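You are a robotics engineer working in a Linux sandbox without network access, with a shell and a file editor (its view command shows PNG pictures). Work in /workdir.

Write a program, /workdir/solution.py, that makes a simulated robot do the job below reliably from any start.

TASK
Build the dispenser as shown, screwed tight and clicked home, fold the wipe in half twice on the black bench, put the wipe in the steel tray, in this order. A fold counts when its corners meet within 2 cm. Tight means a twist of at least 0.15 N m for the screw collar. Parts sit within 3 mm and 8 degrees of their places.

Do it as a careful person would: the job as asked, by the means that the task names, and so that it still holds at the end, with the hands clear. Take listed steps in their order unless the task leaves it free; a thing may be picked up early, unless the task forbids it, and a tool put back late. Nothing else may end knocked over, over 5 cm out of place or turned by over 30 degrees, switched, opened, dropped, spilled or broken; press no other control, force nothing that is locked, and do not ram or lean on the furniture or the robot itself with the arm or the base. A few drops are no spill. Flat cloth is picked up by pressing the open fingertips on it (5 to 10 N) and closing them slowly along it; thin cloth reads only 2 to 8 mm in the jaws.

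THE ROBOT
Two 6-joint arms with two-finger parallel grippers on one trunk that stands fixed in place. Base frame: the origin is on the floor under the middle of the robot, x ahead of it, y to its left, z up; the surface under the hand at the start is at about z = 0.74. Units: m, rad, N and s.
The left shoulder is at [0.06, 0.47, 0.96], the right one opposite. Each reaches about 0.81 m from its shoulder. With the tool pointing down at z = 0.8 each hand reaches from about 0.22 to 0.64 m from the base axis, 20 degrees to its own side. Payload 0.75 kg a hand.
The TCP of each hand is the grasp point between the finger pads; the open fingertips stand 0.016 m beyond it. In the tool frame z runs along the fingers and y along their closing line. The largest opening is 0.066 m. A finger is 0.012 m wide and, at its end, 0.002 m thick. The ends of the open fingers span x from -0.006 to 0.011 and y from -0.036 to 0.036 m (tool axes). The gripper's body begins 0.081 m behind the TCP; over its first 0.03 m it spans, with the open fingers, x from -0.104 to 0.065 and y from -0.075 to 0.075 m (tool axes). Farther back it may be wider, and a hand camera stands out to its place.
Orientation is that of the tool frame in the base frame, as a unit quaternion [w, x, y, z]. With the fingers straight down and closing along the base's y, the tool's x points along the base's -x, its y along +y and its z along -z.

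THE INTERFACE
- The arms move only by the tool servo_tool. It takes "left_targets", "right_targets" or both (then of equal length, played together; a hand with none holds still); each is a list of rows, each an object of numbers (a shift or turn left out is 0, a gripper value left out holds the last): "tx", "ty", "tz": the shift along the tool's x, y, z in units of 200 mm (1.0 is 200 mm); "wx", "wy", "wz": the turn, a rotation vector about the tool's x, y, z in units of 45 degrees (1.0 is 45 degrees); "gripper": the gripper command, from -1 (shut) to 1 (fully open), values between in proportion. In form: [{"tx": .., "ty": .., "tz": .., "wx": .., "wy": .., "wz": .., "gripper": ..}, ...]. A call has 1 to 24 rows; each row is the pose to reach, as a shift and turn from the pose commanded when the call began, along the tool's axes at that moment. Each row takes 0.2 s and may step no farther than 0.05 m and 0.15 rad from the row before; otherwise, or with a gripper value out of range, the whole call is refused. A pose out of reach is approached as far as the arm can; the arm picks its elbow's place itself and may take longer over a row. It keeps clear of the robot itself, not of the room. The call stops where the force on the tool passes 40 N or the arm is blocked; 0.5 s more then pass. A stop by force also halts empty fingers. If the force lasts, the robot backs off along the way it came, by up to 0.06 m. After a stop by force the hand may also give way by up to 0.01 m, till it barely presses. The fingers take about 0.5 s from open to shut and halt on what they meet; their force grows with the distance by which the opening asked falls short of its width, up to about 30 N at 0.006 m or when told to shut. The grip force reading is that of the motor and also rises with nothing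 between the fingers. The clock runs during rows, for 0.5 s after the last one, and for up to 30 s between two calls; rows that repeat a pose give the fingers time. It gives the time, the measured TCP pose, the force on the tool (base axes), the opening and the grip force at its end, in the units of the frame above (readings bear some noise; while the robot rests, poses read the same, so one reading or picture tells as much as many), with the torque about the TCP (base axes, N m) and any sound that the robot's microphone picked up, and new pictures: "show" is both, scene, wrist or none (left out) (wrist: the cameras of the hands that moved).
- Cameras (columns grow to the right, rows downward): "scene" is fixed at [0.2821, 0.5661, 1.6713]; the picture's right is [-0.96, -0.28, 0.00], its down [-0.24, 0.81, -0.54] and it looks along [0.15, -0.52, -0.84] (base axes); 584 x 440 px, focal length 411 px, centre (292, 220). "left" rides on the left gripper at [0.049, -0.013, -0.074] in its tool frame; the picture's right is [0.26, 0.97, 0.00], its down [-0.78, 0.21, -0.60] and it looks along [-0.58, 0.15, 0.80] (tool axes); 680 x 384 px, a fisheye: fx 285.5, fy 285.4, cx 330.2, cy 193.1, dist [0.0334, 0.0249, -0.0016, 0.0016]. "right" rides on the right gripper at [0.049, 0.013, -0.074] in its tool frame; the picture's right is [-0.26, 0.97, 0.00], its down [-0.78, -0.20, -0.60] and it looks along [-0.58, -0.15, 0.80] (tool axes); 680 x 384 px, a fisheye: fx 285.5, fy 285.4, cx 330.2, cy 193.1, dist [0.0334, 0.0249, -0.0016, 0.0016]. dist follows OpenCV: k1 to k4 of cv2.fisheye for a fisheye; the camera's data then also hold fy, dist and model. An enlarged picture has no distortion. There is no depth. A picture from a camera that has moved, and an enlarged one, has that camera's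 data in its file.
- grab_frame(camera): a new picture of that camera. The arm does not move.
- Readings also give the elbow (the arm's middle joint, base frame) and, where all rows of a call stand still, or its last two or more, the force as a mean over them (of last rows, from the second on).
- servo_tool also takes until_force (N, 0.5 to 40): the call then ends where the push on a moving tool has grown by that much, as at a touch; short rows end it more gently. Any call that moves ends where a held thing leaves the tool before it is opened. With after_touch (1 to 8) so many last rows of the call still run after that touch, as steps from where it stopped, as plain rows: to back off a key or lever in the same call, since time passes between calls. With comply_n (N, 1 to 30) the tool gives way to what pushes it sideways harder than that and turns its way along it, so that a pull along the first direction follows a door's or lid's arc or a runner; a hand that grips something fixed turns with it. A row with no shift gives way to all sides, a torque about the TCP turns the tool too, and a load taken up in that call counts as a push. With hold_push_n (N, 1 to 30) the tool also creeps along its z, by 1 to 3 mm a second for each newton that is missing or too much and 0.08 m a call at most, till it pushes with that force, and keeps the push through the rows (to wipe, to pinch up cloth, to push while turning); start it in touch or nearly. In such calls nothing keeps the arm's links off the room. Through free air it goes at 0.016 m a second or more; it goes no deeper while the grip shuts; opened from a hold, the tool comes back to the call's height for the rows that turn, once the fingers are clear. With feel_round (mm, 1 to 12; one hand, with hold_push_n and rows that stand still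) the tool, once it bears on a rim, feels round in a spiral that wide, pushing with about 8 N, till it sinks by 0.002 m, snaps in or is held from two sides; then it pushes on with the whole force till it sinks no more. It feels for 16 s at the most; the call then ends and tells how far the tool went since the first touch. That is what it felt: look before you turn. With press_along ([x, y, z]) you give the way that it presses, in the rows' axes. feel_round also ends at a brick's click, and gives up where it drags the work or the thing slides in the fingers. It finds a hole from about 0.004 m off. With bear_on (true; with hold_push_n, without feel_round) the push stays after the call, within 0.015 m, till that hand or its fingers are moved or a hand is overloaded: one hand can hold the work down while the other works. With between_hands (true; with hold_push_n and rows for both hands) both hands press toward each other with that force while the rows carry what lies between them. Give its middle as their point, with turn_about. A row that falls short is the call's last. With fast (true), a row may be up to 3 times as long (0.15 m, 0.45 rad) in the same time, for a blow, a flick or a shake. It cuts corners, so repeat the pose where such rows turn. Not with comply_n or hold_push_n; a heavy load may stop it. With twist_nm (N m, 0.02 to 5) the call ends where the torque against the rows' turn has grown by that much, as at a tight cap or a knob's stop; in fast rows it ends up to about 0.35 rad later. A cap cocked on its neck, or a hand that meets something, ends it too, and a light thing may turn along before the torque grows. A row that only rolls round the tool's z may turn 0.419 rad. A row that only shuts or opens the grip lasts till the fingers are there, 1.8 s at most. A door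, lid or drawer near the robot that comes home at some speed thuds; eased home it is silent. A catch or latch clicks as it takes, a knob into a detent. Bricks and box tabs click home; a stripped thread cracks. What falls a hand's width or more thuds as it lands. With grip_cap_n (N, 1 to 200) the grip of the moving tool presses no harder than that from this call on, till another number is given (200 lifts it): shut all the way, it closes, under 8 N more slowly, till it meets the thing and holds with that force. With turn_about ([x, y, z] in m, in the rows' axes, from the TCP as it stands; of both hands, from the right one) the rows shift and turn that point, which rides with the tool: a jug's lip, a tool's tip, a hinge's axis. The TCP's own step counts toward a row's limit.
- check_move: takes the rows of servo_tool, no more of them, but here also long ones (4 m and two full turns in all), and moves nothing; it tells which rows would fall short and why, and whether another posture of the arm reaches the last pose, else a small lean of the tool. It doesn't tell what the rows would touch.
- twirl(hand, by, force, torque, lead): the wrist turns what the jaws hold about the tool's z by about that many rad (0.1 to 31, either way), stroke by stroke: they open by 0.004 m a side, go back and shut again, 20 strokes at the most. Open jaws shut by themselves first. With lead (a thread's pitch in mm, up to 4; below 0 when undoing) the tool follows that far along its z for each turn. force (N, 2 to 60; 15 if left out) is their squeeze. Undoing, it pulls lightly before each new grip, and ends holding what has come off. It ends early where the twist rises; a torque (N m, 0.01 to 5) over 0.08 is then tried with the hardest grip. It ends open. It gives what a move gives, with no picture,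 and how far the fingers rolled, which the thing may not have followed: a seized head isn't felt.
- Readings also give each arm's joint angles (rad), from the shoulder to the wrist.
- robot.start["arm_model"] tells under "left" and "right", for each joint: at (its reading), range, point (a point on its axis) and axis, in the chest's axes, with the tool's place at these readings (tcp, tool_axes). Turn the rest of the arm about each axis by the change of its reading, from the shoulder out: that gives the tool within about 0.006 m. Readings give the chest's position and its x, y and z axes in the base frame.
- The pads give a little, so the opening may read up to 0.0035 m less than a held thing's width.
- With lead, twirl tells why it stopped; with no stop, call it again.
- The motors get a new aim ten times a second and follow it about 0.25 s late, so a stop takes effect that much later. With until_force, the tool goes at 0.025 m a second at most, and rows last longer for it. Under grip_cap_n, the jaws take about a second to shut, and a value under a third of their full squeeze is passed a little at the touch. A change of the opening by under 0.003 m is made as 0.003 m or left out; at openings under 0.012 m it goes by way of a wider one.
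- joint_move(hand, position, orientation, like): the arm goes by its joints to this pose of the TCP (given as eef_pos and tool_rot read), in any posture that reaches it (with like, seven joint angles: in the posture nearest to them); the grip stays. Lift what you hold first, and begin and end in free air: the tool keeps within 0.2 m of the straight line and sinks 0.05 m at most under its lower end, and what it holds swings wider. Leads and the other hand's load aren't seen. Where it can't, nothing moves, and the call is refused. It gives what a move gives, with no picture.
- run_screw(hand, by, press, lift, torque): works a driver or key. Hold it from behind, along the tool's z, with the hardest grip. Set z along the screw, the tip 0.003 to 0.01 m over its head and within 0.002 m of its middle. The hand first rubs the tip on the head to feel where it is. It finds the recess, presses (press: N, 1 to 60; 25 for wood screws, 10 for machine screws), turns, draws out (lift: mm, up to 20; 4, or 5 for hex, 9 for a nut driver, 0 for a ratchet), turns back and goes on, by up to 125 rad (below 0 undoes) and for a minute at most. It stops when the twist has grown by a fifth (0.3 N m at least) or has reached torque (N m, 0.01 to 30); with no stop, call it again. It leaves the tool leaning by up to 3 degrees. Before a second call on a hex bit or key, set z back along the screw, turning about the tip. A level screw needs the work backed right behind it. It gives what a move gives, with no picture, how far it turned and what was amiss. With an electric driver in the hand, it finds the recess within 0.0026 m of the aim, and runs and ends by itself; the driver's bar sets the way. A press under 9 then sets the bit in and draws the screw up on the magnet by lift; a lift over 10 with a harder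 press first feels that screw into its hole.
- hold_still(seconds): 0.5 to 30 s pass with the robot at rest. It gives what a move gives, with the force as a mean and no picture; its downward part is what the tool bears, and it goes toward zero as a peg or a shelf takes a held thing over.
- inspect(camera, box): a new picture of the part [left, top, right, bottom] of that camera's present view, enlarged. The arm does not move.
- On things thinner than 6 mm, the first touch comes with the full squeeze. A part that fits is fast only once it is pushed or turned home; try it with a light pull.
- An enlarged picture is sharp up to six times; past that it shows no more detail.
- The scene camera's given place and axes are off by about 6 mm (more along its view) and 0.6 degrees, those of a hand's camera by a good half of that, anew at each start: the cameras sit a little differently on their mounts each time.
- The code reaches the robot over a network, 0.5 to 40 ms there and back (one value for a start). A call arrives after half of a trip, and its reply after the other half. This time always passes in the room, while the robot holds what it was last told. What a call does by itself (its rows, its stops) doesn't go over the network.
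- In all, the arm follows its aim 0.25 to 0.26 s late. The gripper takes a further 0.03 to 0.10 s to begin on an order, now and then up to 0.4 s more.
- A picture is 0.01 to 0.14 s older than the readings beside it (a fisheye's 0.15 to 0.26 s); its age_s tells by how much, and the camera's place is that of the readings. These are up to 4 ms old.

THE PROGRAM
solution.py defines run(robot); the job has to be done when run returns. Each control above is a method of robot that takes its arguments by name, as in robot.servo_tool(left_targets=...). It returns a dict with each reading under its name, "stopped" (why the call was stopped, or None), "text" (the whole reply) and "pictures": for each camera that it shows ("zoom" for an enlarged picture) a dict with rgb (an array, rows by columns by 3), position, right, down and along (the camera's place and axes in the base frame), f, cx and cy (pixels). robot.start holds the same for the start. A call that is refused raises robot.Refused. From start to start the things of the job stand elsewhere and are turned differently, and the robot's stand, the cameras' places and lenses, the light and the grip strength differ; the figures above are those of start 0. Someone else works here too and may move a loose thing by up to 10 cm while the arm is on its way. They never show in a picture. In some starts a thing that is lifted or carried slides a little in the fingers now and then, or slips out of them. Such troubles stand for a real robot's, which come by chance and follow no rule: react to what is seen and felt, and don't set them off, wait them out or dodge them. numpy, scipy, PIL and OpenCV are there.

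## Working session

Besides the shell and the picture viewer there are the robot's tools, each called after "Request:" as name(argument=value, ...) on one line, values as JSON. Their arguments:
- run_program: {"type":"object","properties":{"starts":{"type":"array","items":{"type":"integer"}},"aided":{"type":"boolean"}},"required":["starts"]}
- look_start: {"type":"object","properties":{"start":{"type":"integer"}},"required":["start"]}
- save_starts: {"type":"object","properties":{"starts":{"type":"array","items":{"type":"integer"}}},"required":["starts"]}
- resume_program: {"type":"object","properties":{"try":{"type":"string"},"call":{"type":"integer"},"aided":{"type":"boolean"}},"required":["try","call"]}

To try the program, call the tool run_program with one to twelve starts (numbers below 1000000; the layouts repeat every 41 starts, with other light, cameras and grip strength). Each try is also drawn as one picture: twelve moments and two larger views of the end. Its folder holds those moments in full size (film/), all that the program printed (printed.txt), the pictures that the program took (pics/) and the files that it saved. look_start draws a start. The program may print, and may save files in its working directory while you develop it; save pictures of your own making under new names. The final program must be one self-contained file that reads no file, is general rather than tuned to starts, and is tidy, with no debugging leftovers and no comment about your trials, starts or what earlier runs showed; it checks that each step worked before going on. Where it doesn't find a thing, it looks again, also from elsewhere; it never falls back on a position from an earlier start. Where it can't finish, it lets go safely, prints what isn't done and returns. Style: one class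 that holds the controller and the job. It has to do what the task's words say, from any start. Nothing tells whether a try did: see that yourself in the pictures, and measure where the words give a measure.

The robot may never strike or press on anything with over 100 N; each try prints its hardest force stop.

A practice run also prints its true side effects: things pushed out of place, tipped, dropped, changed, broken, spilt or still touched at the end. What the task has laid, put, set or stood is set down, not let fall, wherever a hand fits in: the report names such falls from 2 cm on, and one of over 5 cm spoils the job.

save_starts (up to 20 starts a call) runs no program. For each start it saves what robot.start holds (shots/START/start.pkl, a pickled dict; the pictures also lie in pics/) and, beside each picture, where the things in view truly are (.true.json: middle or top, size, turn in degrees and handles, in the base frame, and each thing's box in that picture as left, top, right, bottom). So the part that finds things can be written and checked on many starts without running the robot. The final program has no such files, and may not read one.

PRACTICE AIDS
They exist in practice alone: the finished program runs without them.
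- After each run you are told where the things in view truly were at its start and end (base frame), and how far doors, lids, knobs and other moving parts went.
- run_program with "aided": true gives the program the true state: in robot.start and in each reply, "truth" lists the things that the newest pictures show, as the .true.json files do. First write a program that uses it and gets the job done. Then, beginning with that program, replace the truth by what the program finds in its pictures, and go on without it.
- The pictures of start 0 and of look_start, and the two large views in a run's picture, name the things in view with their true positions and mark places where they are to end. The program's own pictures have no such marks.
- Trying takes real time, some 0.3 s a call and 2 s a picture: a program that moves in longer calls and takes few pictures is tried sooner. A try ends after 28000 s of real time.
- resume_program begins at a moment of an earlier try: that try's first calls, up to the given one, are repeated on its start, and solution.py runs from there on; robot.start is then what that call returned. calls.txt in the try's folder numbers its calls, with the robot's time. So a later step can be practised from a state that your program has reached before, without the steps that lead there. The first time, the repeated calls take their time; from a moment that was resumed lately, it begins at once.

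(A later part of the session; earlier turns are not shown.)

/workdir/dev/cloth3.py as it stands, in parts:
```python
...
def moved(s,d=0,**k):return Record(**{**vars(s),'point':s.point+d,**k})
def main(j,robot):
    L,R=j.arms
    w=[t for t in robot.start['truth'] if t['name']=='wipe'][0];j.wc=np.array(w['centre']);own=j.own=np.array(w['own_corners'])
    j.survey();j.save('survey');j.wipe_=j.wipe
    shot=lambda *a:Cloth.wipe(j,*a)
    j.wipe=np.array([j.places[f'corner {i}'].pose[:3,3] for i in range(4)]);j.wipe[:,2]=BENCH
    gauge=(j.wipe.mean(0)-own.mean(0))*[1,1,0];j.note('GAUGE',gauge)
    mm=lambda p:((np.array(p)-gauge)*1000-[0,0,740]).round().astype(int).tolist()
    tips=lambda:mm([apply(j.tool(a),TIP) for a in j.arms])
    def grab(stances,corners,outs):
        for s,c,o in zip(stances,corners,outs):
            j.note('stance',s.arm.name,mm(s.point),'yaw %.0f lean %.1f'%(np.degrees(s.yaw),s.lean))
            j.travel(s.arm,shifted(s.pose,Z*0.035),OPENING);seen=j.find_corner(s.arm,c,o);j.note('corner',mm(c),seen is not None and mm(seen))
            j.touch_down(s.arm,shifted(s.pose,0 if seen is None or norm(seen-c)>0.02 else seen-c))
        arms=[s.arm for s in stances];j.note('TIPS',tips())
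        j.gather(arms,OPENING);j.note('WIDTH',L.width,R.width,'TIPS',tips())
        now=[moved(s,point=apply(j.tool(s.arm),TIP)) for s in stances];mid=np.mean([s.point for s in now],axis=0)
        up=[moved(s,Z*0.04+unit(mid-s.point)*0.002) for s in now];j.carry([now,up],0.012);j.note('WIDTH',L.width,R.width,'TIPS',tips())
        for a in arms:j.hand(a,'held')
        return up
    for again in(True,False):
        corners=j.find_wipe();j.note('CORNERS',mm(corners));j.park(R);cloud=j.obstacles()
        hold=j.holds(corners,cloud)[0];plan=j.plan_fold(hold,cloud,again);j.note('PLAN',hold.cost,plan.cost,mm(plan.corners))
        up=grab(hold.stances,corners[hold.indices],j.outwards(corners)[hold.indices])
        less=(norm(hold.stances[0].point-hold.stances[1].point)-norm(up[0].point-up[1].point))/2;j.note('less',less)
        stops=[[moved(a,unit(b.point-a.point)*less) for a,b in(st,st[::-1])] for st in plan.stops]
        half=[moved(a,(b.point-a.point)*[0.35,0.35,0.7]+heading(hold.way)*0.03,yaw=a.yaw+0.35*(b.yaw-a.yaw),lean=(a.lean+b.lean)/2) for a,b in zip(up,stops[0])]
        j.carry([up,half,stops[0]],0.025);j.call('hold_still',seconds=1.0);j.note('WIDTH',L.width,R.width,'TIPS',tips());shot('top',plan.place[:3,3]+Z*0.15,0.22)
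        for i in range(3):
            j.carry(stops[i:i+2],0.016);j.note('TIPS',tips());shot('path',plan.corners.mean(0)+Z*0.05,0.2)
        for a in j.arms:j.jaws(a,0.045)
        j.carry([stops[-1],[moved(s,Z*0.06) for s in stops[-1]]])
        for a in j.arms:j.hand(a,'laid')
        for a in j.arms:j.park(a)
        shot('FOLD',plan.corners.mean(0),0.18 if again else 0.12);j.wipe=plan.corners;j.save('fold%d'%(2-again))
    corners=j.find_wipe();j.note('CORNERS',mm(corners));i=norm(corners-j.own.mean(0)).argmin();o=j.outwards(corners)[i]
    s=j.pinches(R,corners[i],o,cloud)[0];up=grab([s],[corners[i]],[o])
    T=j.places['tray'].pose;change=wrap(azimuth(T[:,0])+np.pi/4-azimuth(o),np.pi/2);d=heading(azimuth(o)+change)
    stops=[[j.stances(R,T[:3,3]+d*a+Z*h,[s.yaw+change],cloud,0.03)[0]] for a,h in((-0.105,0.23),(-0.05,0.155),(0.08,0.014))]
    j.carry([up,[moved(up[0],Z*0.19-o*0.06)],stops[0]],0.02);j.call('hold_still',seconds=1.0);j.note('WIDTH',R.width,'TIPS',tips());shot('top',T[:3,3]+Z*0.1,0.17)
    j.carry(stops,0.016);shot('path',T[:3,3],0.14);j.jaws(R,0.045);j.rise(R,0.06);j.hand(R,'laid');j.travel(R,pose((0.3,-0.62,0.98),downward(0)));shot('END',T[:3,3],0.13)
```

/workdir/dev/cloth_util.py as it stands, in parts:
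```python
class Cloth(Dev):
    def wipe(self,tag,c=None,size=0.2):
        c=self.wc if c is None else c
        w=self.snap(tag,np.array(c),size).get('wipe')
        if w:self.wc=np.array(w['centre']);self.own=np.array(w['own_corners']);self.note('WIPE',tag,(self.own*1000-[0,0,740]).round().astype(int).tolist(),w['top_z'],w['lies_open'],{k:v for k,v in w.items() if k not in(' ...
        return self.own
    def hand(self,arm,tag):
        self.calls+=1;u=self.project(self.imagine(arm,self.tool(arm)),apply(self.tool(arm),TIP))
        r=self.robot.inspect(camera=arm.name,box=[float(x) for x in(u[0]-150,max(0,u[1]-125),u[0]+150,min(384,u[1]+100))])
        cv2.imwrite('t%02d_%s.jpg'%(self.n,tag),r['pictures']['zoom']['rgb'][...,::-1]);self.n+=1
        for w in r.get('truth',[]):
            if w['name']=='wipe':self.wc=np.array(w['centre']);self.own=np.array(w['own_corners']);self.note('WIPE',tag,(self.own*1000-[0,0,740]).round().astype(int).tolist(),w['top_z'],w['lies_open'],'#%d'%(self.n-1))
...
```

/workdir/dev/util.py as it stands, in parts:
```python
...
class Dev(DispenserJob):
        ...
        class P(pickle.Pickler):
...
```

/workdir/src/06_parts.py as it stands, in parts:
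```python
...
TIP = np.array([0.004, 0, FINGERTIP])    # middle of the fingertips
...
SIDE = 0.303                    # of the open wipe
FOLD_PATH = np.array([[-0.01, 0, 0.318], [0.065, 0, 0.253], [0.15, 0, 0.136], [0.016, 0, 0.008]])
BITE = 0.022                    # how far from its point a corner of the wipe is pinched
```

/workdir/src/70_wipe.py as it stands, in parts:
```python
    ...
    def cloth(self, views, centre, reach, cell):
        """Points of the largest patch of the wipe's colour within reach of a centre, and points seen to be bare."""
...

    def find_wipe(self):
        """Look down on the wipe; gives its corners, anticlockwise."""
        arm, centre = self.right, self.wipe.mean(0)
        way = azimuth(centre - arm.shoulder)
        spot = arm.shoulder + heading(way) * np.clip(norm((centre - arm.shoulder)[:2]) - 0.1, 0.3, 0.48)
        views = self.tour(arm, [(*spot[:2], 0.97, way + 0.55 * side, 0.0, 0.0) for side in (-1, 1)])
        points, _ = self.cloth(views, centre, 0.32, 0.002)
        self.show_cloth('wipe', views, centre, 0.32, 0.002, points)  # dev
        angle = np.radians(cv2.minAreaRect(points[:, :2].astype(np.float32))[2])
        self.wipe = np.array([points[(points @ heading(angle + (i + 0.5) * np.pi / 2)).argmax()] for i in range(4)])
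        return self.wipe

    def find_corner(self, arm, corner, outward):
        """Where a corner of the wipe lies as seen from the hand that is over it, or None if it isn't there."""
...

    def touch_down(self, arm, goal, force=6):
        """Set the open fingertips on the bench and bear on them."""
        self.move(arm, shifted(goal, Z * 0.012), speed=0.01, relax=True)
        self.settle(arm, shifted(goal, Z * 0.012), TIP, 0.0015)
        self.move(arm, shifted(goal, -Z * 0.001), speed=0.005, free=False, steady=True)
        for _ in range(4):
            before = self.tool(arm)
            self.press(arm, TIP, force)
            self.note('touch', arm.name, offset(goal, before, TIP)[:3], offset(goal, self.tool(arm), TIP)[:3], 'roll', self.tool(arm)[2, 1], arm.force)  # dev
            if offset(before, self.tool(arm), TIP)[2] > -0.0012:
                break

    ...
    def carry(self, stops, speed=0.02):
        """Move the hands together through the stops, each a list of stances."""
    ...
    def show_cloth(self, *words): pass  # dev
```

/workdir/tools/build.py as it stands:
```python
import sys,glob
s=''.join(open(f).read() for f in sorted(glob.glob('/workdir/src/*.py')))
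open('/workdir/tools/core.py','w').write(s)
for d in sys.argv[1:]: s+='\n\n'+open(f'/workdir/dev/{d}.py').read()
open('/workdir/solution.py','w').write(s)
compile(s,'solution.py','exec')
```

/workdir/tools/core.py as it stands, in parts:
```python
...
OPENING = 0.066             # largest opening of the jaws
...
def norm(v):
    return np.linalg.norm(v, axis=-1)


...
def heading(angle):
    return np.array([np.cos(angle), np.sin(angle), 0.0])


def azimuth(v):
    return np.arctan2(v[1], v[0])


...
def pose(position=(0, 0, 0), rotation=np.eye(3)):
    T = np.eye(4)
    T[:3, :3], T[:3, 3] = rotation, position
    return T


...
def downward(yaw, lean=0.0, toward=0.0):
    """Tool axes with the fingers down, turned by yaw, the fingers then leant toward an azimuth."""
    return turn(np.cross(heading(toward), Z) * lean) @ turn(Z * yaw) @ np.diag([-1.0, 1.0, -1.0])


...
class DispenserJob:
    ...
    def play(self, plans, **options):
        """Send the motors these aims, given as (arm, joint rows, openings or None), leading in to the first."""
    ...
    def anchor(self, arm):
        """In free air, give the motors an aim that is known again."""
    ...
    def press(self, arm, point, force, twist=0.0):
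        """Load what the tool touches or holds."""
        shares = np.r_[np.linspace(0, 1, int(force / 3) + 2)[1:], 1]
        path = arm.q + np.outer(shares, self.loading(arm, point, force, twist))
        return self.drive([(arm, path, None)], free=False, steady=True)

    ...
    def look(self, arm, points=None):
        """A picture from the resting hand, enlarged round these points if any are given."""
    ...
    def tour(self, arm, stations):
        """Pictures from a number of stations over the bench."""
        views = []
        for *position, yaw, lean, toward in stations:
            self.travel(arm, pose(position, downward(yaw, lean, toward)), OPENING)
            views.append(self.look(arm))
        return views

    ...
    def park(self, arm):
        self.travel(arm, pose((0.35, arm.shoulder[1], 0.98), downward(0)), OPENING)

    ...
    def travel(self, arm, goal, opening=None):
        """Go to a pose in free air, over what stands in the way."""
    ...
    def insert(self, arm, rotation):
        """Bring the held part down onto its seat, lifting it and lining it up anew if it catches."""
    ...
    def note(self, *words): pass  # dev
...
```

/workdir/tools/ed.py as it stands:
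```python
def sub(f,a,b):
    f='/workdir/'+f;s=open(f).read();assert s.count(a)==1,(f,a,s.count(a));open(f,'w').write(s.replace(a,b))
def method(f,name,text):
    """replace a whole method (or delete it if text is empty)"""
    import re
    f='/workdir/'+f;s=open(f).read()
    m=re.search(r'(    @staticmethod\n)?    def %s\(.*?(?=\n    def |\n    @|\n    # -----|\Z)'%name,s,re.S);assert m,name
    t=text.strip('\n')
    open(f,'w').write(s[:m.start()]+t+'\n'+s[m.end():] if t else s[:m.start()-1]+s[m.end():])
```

View /workdir/tmp/m.jpg

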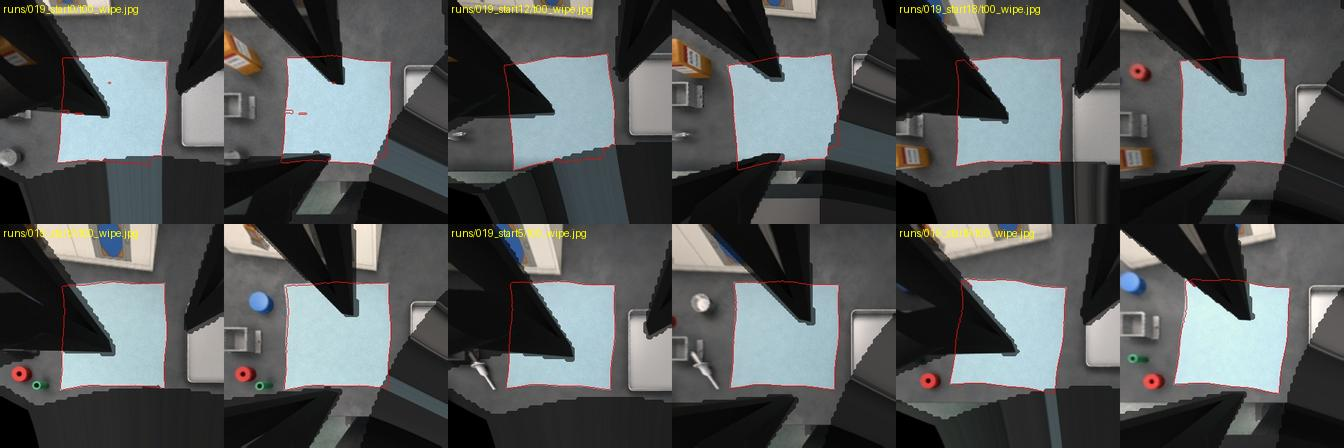

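```bash
cd /workdir && export OMP_NUM_THREADS=1 OPENBLAS_NUM_THREADS=1
python - <<'E'
import sys;sys.path.insert(0,'tools')
from ed import *
f='src/70_wipe.py'
method(f,'find_wipe','''
    def find_wipe(self):
        """Look down on the wipe; gives its corners, anticlockwise."""
        arm, centre = self.right, self.wipe.mean(0)
        way = azimuth(centre - arm.shoulder)
        spot = arm.shoulder + heading(way) * np.clip(norm((centre - arm.shoulder)[:2]) - 0.12, 0.3, 0.45)
        views = self.tour(arm, [(*spot[:2], 0.97, way + yaw, lean, way) for yaw, lean in ((0.6, 0), (0, -0.35), (-0.6, 0))])
        points, _ = self.cloth(views, centre, 0.32, 0.002)
        self.show_cloth('wipe', views, centre, 0.32, 0.002, points)  # dev
        angle = np.radians(cv2.minAreaRect(points[:, :2].astype(np.float32))[2])
        self.wipe = np.array([points[(points @ heading(angle + (i + 0.5) * np.pi / 2)).argmax()] for i in range(4)])
        return self.wipe
''')
method(f,'gather','''
    def gather(self, arms):
        """Shut the jaws slowly along the bench."""
        for _ in range(4):
            widths = np.r_[np.arange(0, max(arm.width for arm in arms) - 0.004, 0.005)[::-1], 0, 0]
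            if not self.play([(arm, [arm.command] * len(widths), np.minimum(widths, arm.width)) for arm in arms],
                             grip_cap_n=200)['stopped']:
                break
            for arm in arms:
                self.press(arm, TIP, 4)
''')
sub(f,"force=6):","force=4):")
sub('src/06_parts.py',"[[-0.01, 0, 0.318], [0.065, 0, 0.253], [0.15, 0, 0.136], [0.016, 0, 0.008]]","[[-0.035, 0, 0.285], [0.025, 0, 0.222], [0.085, 0, 0.195], [0.15, 0, 0.115], [0.005, 0, 0.06], [0.016, 0, 0.008]]")
sub('dev/cloth_util.py','def wipe(self','def shot(self')
f='dev/cloth3.py'
sub(f,";j.wipe_=j.wipe","");sub(f,"lambda *a:Cloth.wipe(j,*a)","j.shot")
sub(f,"norm(seen-c)>0.02","norm(seen-c)>0.04")
sub(f,"j.gather(arms,OPENING)","j.gather(arms)")
sub(f,"        for a in arms:j.hand(a,'held')\n","        for a in arms:j.anchor(a);j.hand(a,'held')\n")
sub(f,'''        for i in range(3):
            j.carry(stops[i:i+2],0.016);j.note('TIPS',tips());shot('path',plan.corners.mean(0)+Z*0.05,0.2)
''','''        j.carry(stops[:3],0.016);j.note('TIPS',tips());shot('drag',plan.corners.mean(0)+Z*0.05,0.2)
        j.carry(stops[2:4],0.016);j.note('TIPS',tips());shot('crease',plan.corners.mean(0)+Z*0.05,0.2)
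        j.carry(stops[3:5],0.016);views=[j.look(a) for a in j.arms];c=plan.place[:3,3];r=0.22 if again else 0.15
        pts,_=j.cloth(views,c,r,0.001);j.show_cloth('hover',views,c,r,0.001,pts);j.note('TIPS',tips());own=shot('hover',plan.corners.mean(0),0.2)+gauge
        low=own[np.argsort(own[:,2])[:2]];P=plan.corners[:2];d=[]
        for s in stops[-1]:
            p=P[norm(P-s.point).argmin()]
            d.append((low[norm(low-p).argmin()]-p if again else low.mean(0)-P[norm(P-low.mean(0)).argmin()])*[1,1,0])
        j.note('SERVO',[x@plan.place[:3,:2] for x in d]);stops[-1]=[moved(s,x*min(1,0.06/norm(x))) for s,x in zip(stops[-1],d)]
        j.carry(stops[4:],0.012);j.note('TIPS',tips());shot('down',plan.corners.mean(0),0.2)
''')
sub(f,"for a in j.arms:j.park(a)\n","for a in j.arms:j.travel(a,pose((0.3,a.shoulder[1]*1.35,0.98),downward(0)))\n")
sub(f,"((-0.105,0.23),(-0.05,0.155),(0.08,0.014))","((-0.105,0.22),(-0.04,0.135),(0.08,0.014))")
E
python tools/build.py util cloth_util cloth3
```

```text
(no output)
```

Request:
run_program(starts=[0,3,5,9,18], aided=true)

```text
start 0: the program ran to its end; ended at 320 s after 172 calls; force stops 0; side effects: ck wipe is still touched; picture: runs/020_start0/film.png
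truly, at the start (base frame, m): dispenser bottle middle [0.59, 0.209, 0.783], turned -68.0 degrees; dispenser pump middle [0.66, 0.358, 0.752], turned 157.0 degrees; travel lock sleeve middle [0.44, 0.381, 0.752], turned -84.0 degrees; screw collar middle [0.506, 0.38, 0.747], turned -166.0 degrees; pump dish middle [0.322, 0.244, 0.75], turned 137.0 degrees; dust cover middle [0.355, 0.378, 0.747], turned -147.0 degrees; wipe middle [0.456, -0.036, 0.74], its own corners [[0.306, 0.127, 0.741], [0.294, -0.175, 0.741], [0.597, -0.193, 0.741], [0.609, 0.11, 0.741]], 100% lying open; black bench top [0.602, 0.0, 0.74], turned -90.0 degrees; tray top [0.46, -0.335, 0.744], turned -90.0 degrees; steel tray middle [0.46, -0.335, 0.751], turned -90.0 degrees; pump stand middle [0.585, 0.39, 0.779], turned -90.0 degrees
truly, at the end (base frame, m): dispenser bottle middle [0.59, 0.209, 0.783], turned -68.0 degrees; dispenser pump middle [0.66, 0.358, 0.752], turned 157.0 degrees; travel lock sleeve middle [0.44, 0.381, 0.752], turned -84.0 degrees; screw collar middle [0.506, 0.38, 0.747], turned -166.0 degrees; pump dish middle [0.322, 0.244, 0.75], turned 137.0 degrees; dust cover middle [0.355, 0.378, 0.747], turned -147.0 degrees; wipe middle [0.439, 0.034, 0.756], its own corners [[0.379, 0.023, 0.791], [0.388, -0.006, 0.774], [0.402, 0.04, 0.741], [0.405, 0.017, 0.779]], 23% lying open; black bench top [0.602, 0.0, 0.74], turned -90.0 degrees; tray top [0.46, -0.335, 0.744], turned -90.0 degrees; steel tray middle [0.46, -0.335, 0.751], turned -90.0 degrees; pump stand middle [0.585, 0.39, 0.779], turned -90.0 degrees
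+d*a+Z*h,[s.yaw+change],cloud,0.03)[0]] for a,h in((-0.105,0.22),(-0.04,0.135),(0.08,0.014))]
            ~~~~~~~~~~~~~~~~~~~~~~~~~~~~~~~~~~~~~~~~~~~~~~~~~~~~~~^^^
IndexError: list index out of range

start 3: the program ran to its end; ended at 336 s after 189 calls; force stops 0; side effects: none; picture: runs/020_start3/film.png
truly, at the start (base frame, m): dispenser bottle middle [0.486, 0.415, 0.783], turned -89.0 degrees; dispenser pump middle [0.337, 0.498, 0.752], turned -64.0 degrees; travel lock sleeve middle [0.341, 0.177, 0.752], turned 51.0 degrees; screw collar middle [0.372, 0.236, 0.747], turned 82.0 degrees; pump dish middle [0.353, 0.363, 0.75], turned -86.0 degrees; dust cover middle [0.573, 0.193, 0.747], turned -78.0 degrees; wipe middle [0.487, -0.019, 0.74], its own corners [[0.327, 0.135, 0.741], [0.334, -0.167, 0.741], [0.637, -0.167, 0.741], [0.631, 0.136, 0.741]], 100% lying open; black bench top [0.602, 0.0, 0.74], turned -90.0 degrees; tray top [0.46, -0.335, 0.744], turned -90.0 degrees; steel tray middle [0.46, -0.335, 0.751], turned -90.0 degrees; pump stand middle [0.585, 0.39, 0.779], turned -90.0 degrees
truly, at the end (base frame, m): dispenser bottle middle [0.486, 0.415, 0.783], turned -89.0 degrees; dispenser pump middle [0.337, 0.498, 0.752], turned -64.0 degrees; screw collar middle [0.372, 0.236, 0.747], turned 82.0 degrees; dust cover middle [0.573, 0.193, 0.747], turned -78.0 degrees; wipe middle [0.512, -0.346, 0.755], its own corners [[0.488, -0.256, 0.749], [0.422, -0.349, 0.745], [0.401, -0.247, 0.745], [0.452, -0.333, 0.744]], 29% lying open; black bench top [0.602, 0.0, 0.74], turned -90.0 degrees; tray top [0.46, -0.335, 0.744], turned -90.0 degrees; steel tray middle [0.46, -0.335, 0.751], turned -90.0 degrees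; pump stand middle [0.585, 0.39, 0.779], turned -90.0 degrees

start 5: the program ran to its end; ended at 315 s after 185 calls; force stops 2, the hardest at 46 N; side effects: ck wipe is still touched; picture: runs/020_start5/film.png
truly, at the start (base frame, m): dispenser bottle middle [0.329, 0.372, 0.783], turned -122.0 degrees; dispenser pump middle [0.407, 0.229, 0.752], turned 114.0 degrees; travel lock sleeve middle [0.506, 0.435, 0.752], turned -59.0 degrees; screw collar middle [0.55, 0.349, 0.747], turned -7.0 degrees; pump dish middle [0.59, 0.232, 0.75], turned -10.0 degrees; dust cover middle [0.525, 0.525, 0.747], turned 112.0 degrees; wipe middle [0.513, 0.013, 0.74], its own corners [[0.36, 0.174, 0.741], [0.353, -0.129, 0.741], [0.657, -0.141, 0.741], [0.663, 0.161, 0.741]], 100% lying open; black bench top [0.602, 0.05, 0.74], turned -90.0 degrees; tray top [0.46, -0.285, 0.744], turned -90.0 degrees; pump stand middle [0.585, 0.44, 0.779], turned -90.0 degrees; steel tray middle [0.46, -0.285, 0.751], turned -90.0 degrees; dispenser leaflet middle [0.79, 0.221, 0.873], turned -92.0 degrees
truly, at the end (base frame, m): dispenser bottle middle [0.322, 0.431, 0.783], turned -119.0 degrees; dispenser pump middle [0.407, 0.229, 0.752], turned 114.0 degrees; travel lock sleeve middle [0.506, 0.435, 0.752], turned -59.0 degrees; screw collar middle [0.55, 0.349, 0.747], turned -7.0 degrees; pump dish middle [0.59, 0.232, 0.75], turned -10.0 degrees; dust cover middle [0.525, 0.525, 0.747], turned 112.0 degrees; wipe middle [0.399, 0.008, 0.757], its own corners [[0.303, 0.051, 0.741], [0.347, -0.032, 0.785], [0.328, -0.039, 0.78], [0.335, -0.047, 0.741]], 27% lying open; tray top [0.46, -0.285, 0.744], turned -90.0 degrees; steel tray middle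 [0.46, -0.285, 0.751], turned -90.0 degrees; pump stand middle [0.585, 0.44, 0.779], turned -90.0 degrees
+d*a+Z*h,[s.yaw+change],cloud,0.03)[0]] for a,h in((-0.105,0.22),(-0.04,0.135),(0.08,0.014))]
            ~~~~~~~~~~~~~~~~~~~~~~~~~~~~~~~~~~~~~~~~~~~~~~~~~~~~~~^^^
IndexError: list index out of range

start 9: the program ran to its end; ended at 361 s after 206 calls; force stops 3, the hardest at 50 N; side effects: none; picture: runs/020_start9/film.png
truly, at the start (base frame, m): dispenser bottle middle [0.397, 0.437, 0.783], turned 77.0 degrees; dispenser pump middle [0.647, 0.467, 0.752], turned 177.0 degrees; travel lock sleeve middle [0.374, 0.291, 0.752], turned 113.0 degrees; screw collar middle [0.312, 0.255, 0.747], turned -141.0 degrees; pump dish middle [0.508, 0.481, 0.75], turned 61.0 degrees; dust cover middle [0.586, 0.316, 0.747], turned 7.0 degrees; wipe middle [0.446, 0.039, 0.74], its own corners [[0.303, 0.209, 0.741], [0.277, -0.092, 0.741], [0.579, -0.124, 0.741], [0.606, 0.177, 0.741]], 100% lying open; black bench top [0.602, 0.05, 0.74], turned -90.0 degrees; tray top [0.46, -0.285, 0.744], turned -90.0 degrees; pump stand middle [0.585, 0.44, 0.779], turned -90.0 degrees; steel tray middle [0.46, -0.285, 0.751], turned -90.0 degrees
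truly, at the end (base frame, m): dispenser bottle middle [0.397, 0.437, 0.783], turned 77.0 degrees; dispenser pump middle [0.647, 0.467, 0.752], turned 177.0 degrees; travel lock sleeve middle [0.374, 0.291, 0.752], turned 113.0 degrees; screw collar middle [0.312, 0.255, 0.747], turned -141.0 degrees; dust cover middle [0.586, 0.316, 0.747], turned 7.0 degrees; wipe middle [0.47, -0.289, 0.749], its own corners [[0.398, -0.218, 0.75], [0.396, -0.228, 0.753], [0.396, -0.224, 0.754], [0.391, -0.232, 0.745]], 26% lying open; black bench top [0.602, 0.05, 0.74], turned -90.0 degrees; tray top [0.46, -0.285, 0.744], turned -90.0 degrees; steel tray middle [0.46, -0.285, 0.751], turned -90.0 degrees; pump stand middle [0.585, 0.44, 0.779], turned -90.0 degrees

start 18: the program ran to its end; ended at 337 s after 179 calls; force stops 2, the hardest at 60 N; side effects: ck wipe is still touched; picture: runs/020_start18/film.png
truly, at the start (base frame, m): dispenser bottle middle [0.322, 0.257, 0.783], turned -172.0 degrees; dispenser pump middle [0.417, 0.465, 0.752], turned -24.0 degrees; travel lock sleeve middle [0.468, 0.361, 0.752], turned -152.0 degrees; screw collar middle [0.563, 0.26, 0.747], turned 20.0 degrees; pump dish middle [0.317, 0.403, 0.75], turned -162.0 degrees; dust cover middle [0.545, 0.352, 0.747], turned -69.0 degrees; wipe middle [0.458, 0.003, 0.74], its own corners [[0.298, 0.157, 0.741], [0.304, -0.145, 0.741], [0.608, -0.145, 0.741], [0.602, 0.158, 0.741]], 100% lying open; black bench top [0.552, 0.05, 0.74], turned -90.0 degrees; tray top [0.41, -0.285, 0.744], turned -90.0 degrees; pump stand middle [0.535, 0.44, 0.779], turned -90.0 degrees; steel tray middle [0.41, -0.285, 0.751], turned -90.0 degrees
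truly, at the end (base frame, m): dispenser bottle middle [0.322, 0.257, 0.783], turned -172.0 degrees; dispenser pump middle [0.417, 0.465, 0.752], turned -24.0 degrees; screw collar middle [0.563, 0.26, 0.747], turned 20.0 degrees; pump dish middle [0.317, 0.403, 0.75], turned -162.0 degrees; dust cover middle [0.545, 0.352, 0.747], turned -69.0 degrees; wipe middle [0.342, 0.034, 0.76], its own corners [[0.258, 0.101, 0.759], [0.284, 0.023, 0.768], [0.275, 0.025, 0.756], [0.28, -0.008, 0.776]], 23% lying open; steel tray middle [0.41, -0.285, 0.751], turned -90.0 degrees; pump stand middle [0.535, 0.44, 0.779], turned -90.0 degrees; plug-in silencer middle [0.5, 0.962, 0.766], turned -90.0 degrees
+d*a+Z*h,[s.yaw+change],cloud,0.03)[0]] for a,h in((-0.105,0.22),(-0.04,0.135),(0.08,0.014))]
            ~~~~~~~~~~~~~~~~~~~~~~~~~~~~~~~~~~~~~~~~~~~~~~~~~~~~~~^^^
IndexError: list index out of range
```

```bash
cd /workdir; ls; ls runs | tail -12; wc -l src/*.py dev/*.py
```

```text
dev
pics
runs
shots
solution.py
src
start0
tmp
tools
018_start9
019_start0
019_start12
019_start18
019_start3
019_start5
019_start9
020_start0
020_start18
020_start3
020_start5
020_start9
   103 src/00_head.py
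    72 src/05_shapes.py
    85 src/06_parts.py
    34 src/10_class.py
   224 src/20_arm.py
   223 src/30_vision.py
   199 src/40_survey.py
   106 src/50_plan.py
   466 src/60_build.py
   181 src/70_wipe.py
     6 dev/asm1.py
    53 dev/cloth1.py
    45 dev/cloth2.py
    54 dev/cloth3.py
    28 dev/cloth_util.py
    15 dev/fine1.py
    15 dev/fine2.py
    27 dev/grip1.py
    19 dev/peck1.py
    15 dev/survey0.py
    55 dev/util.py
  2025 total
```

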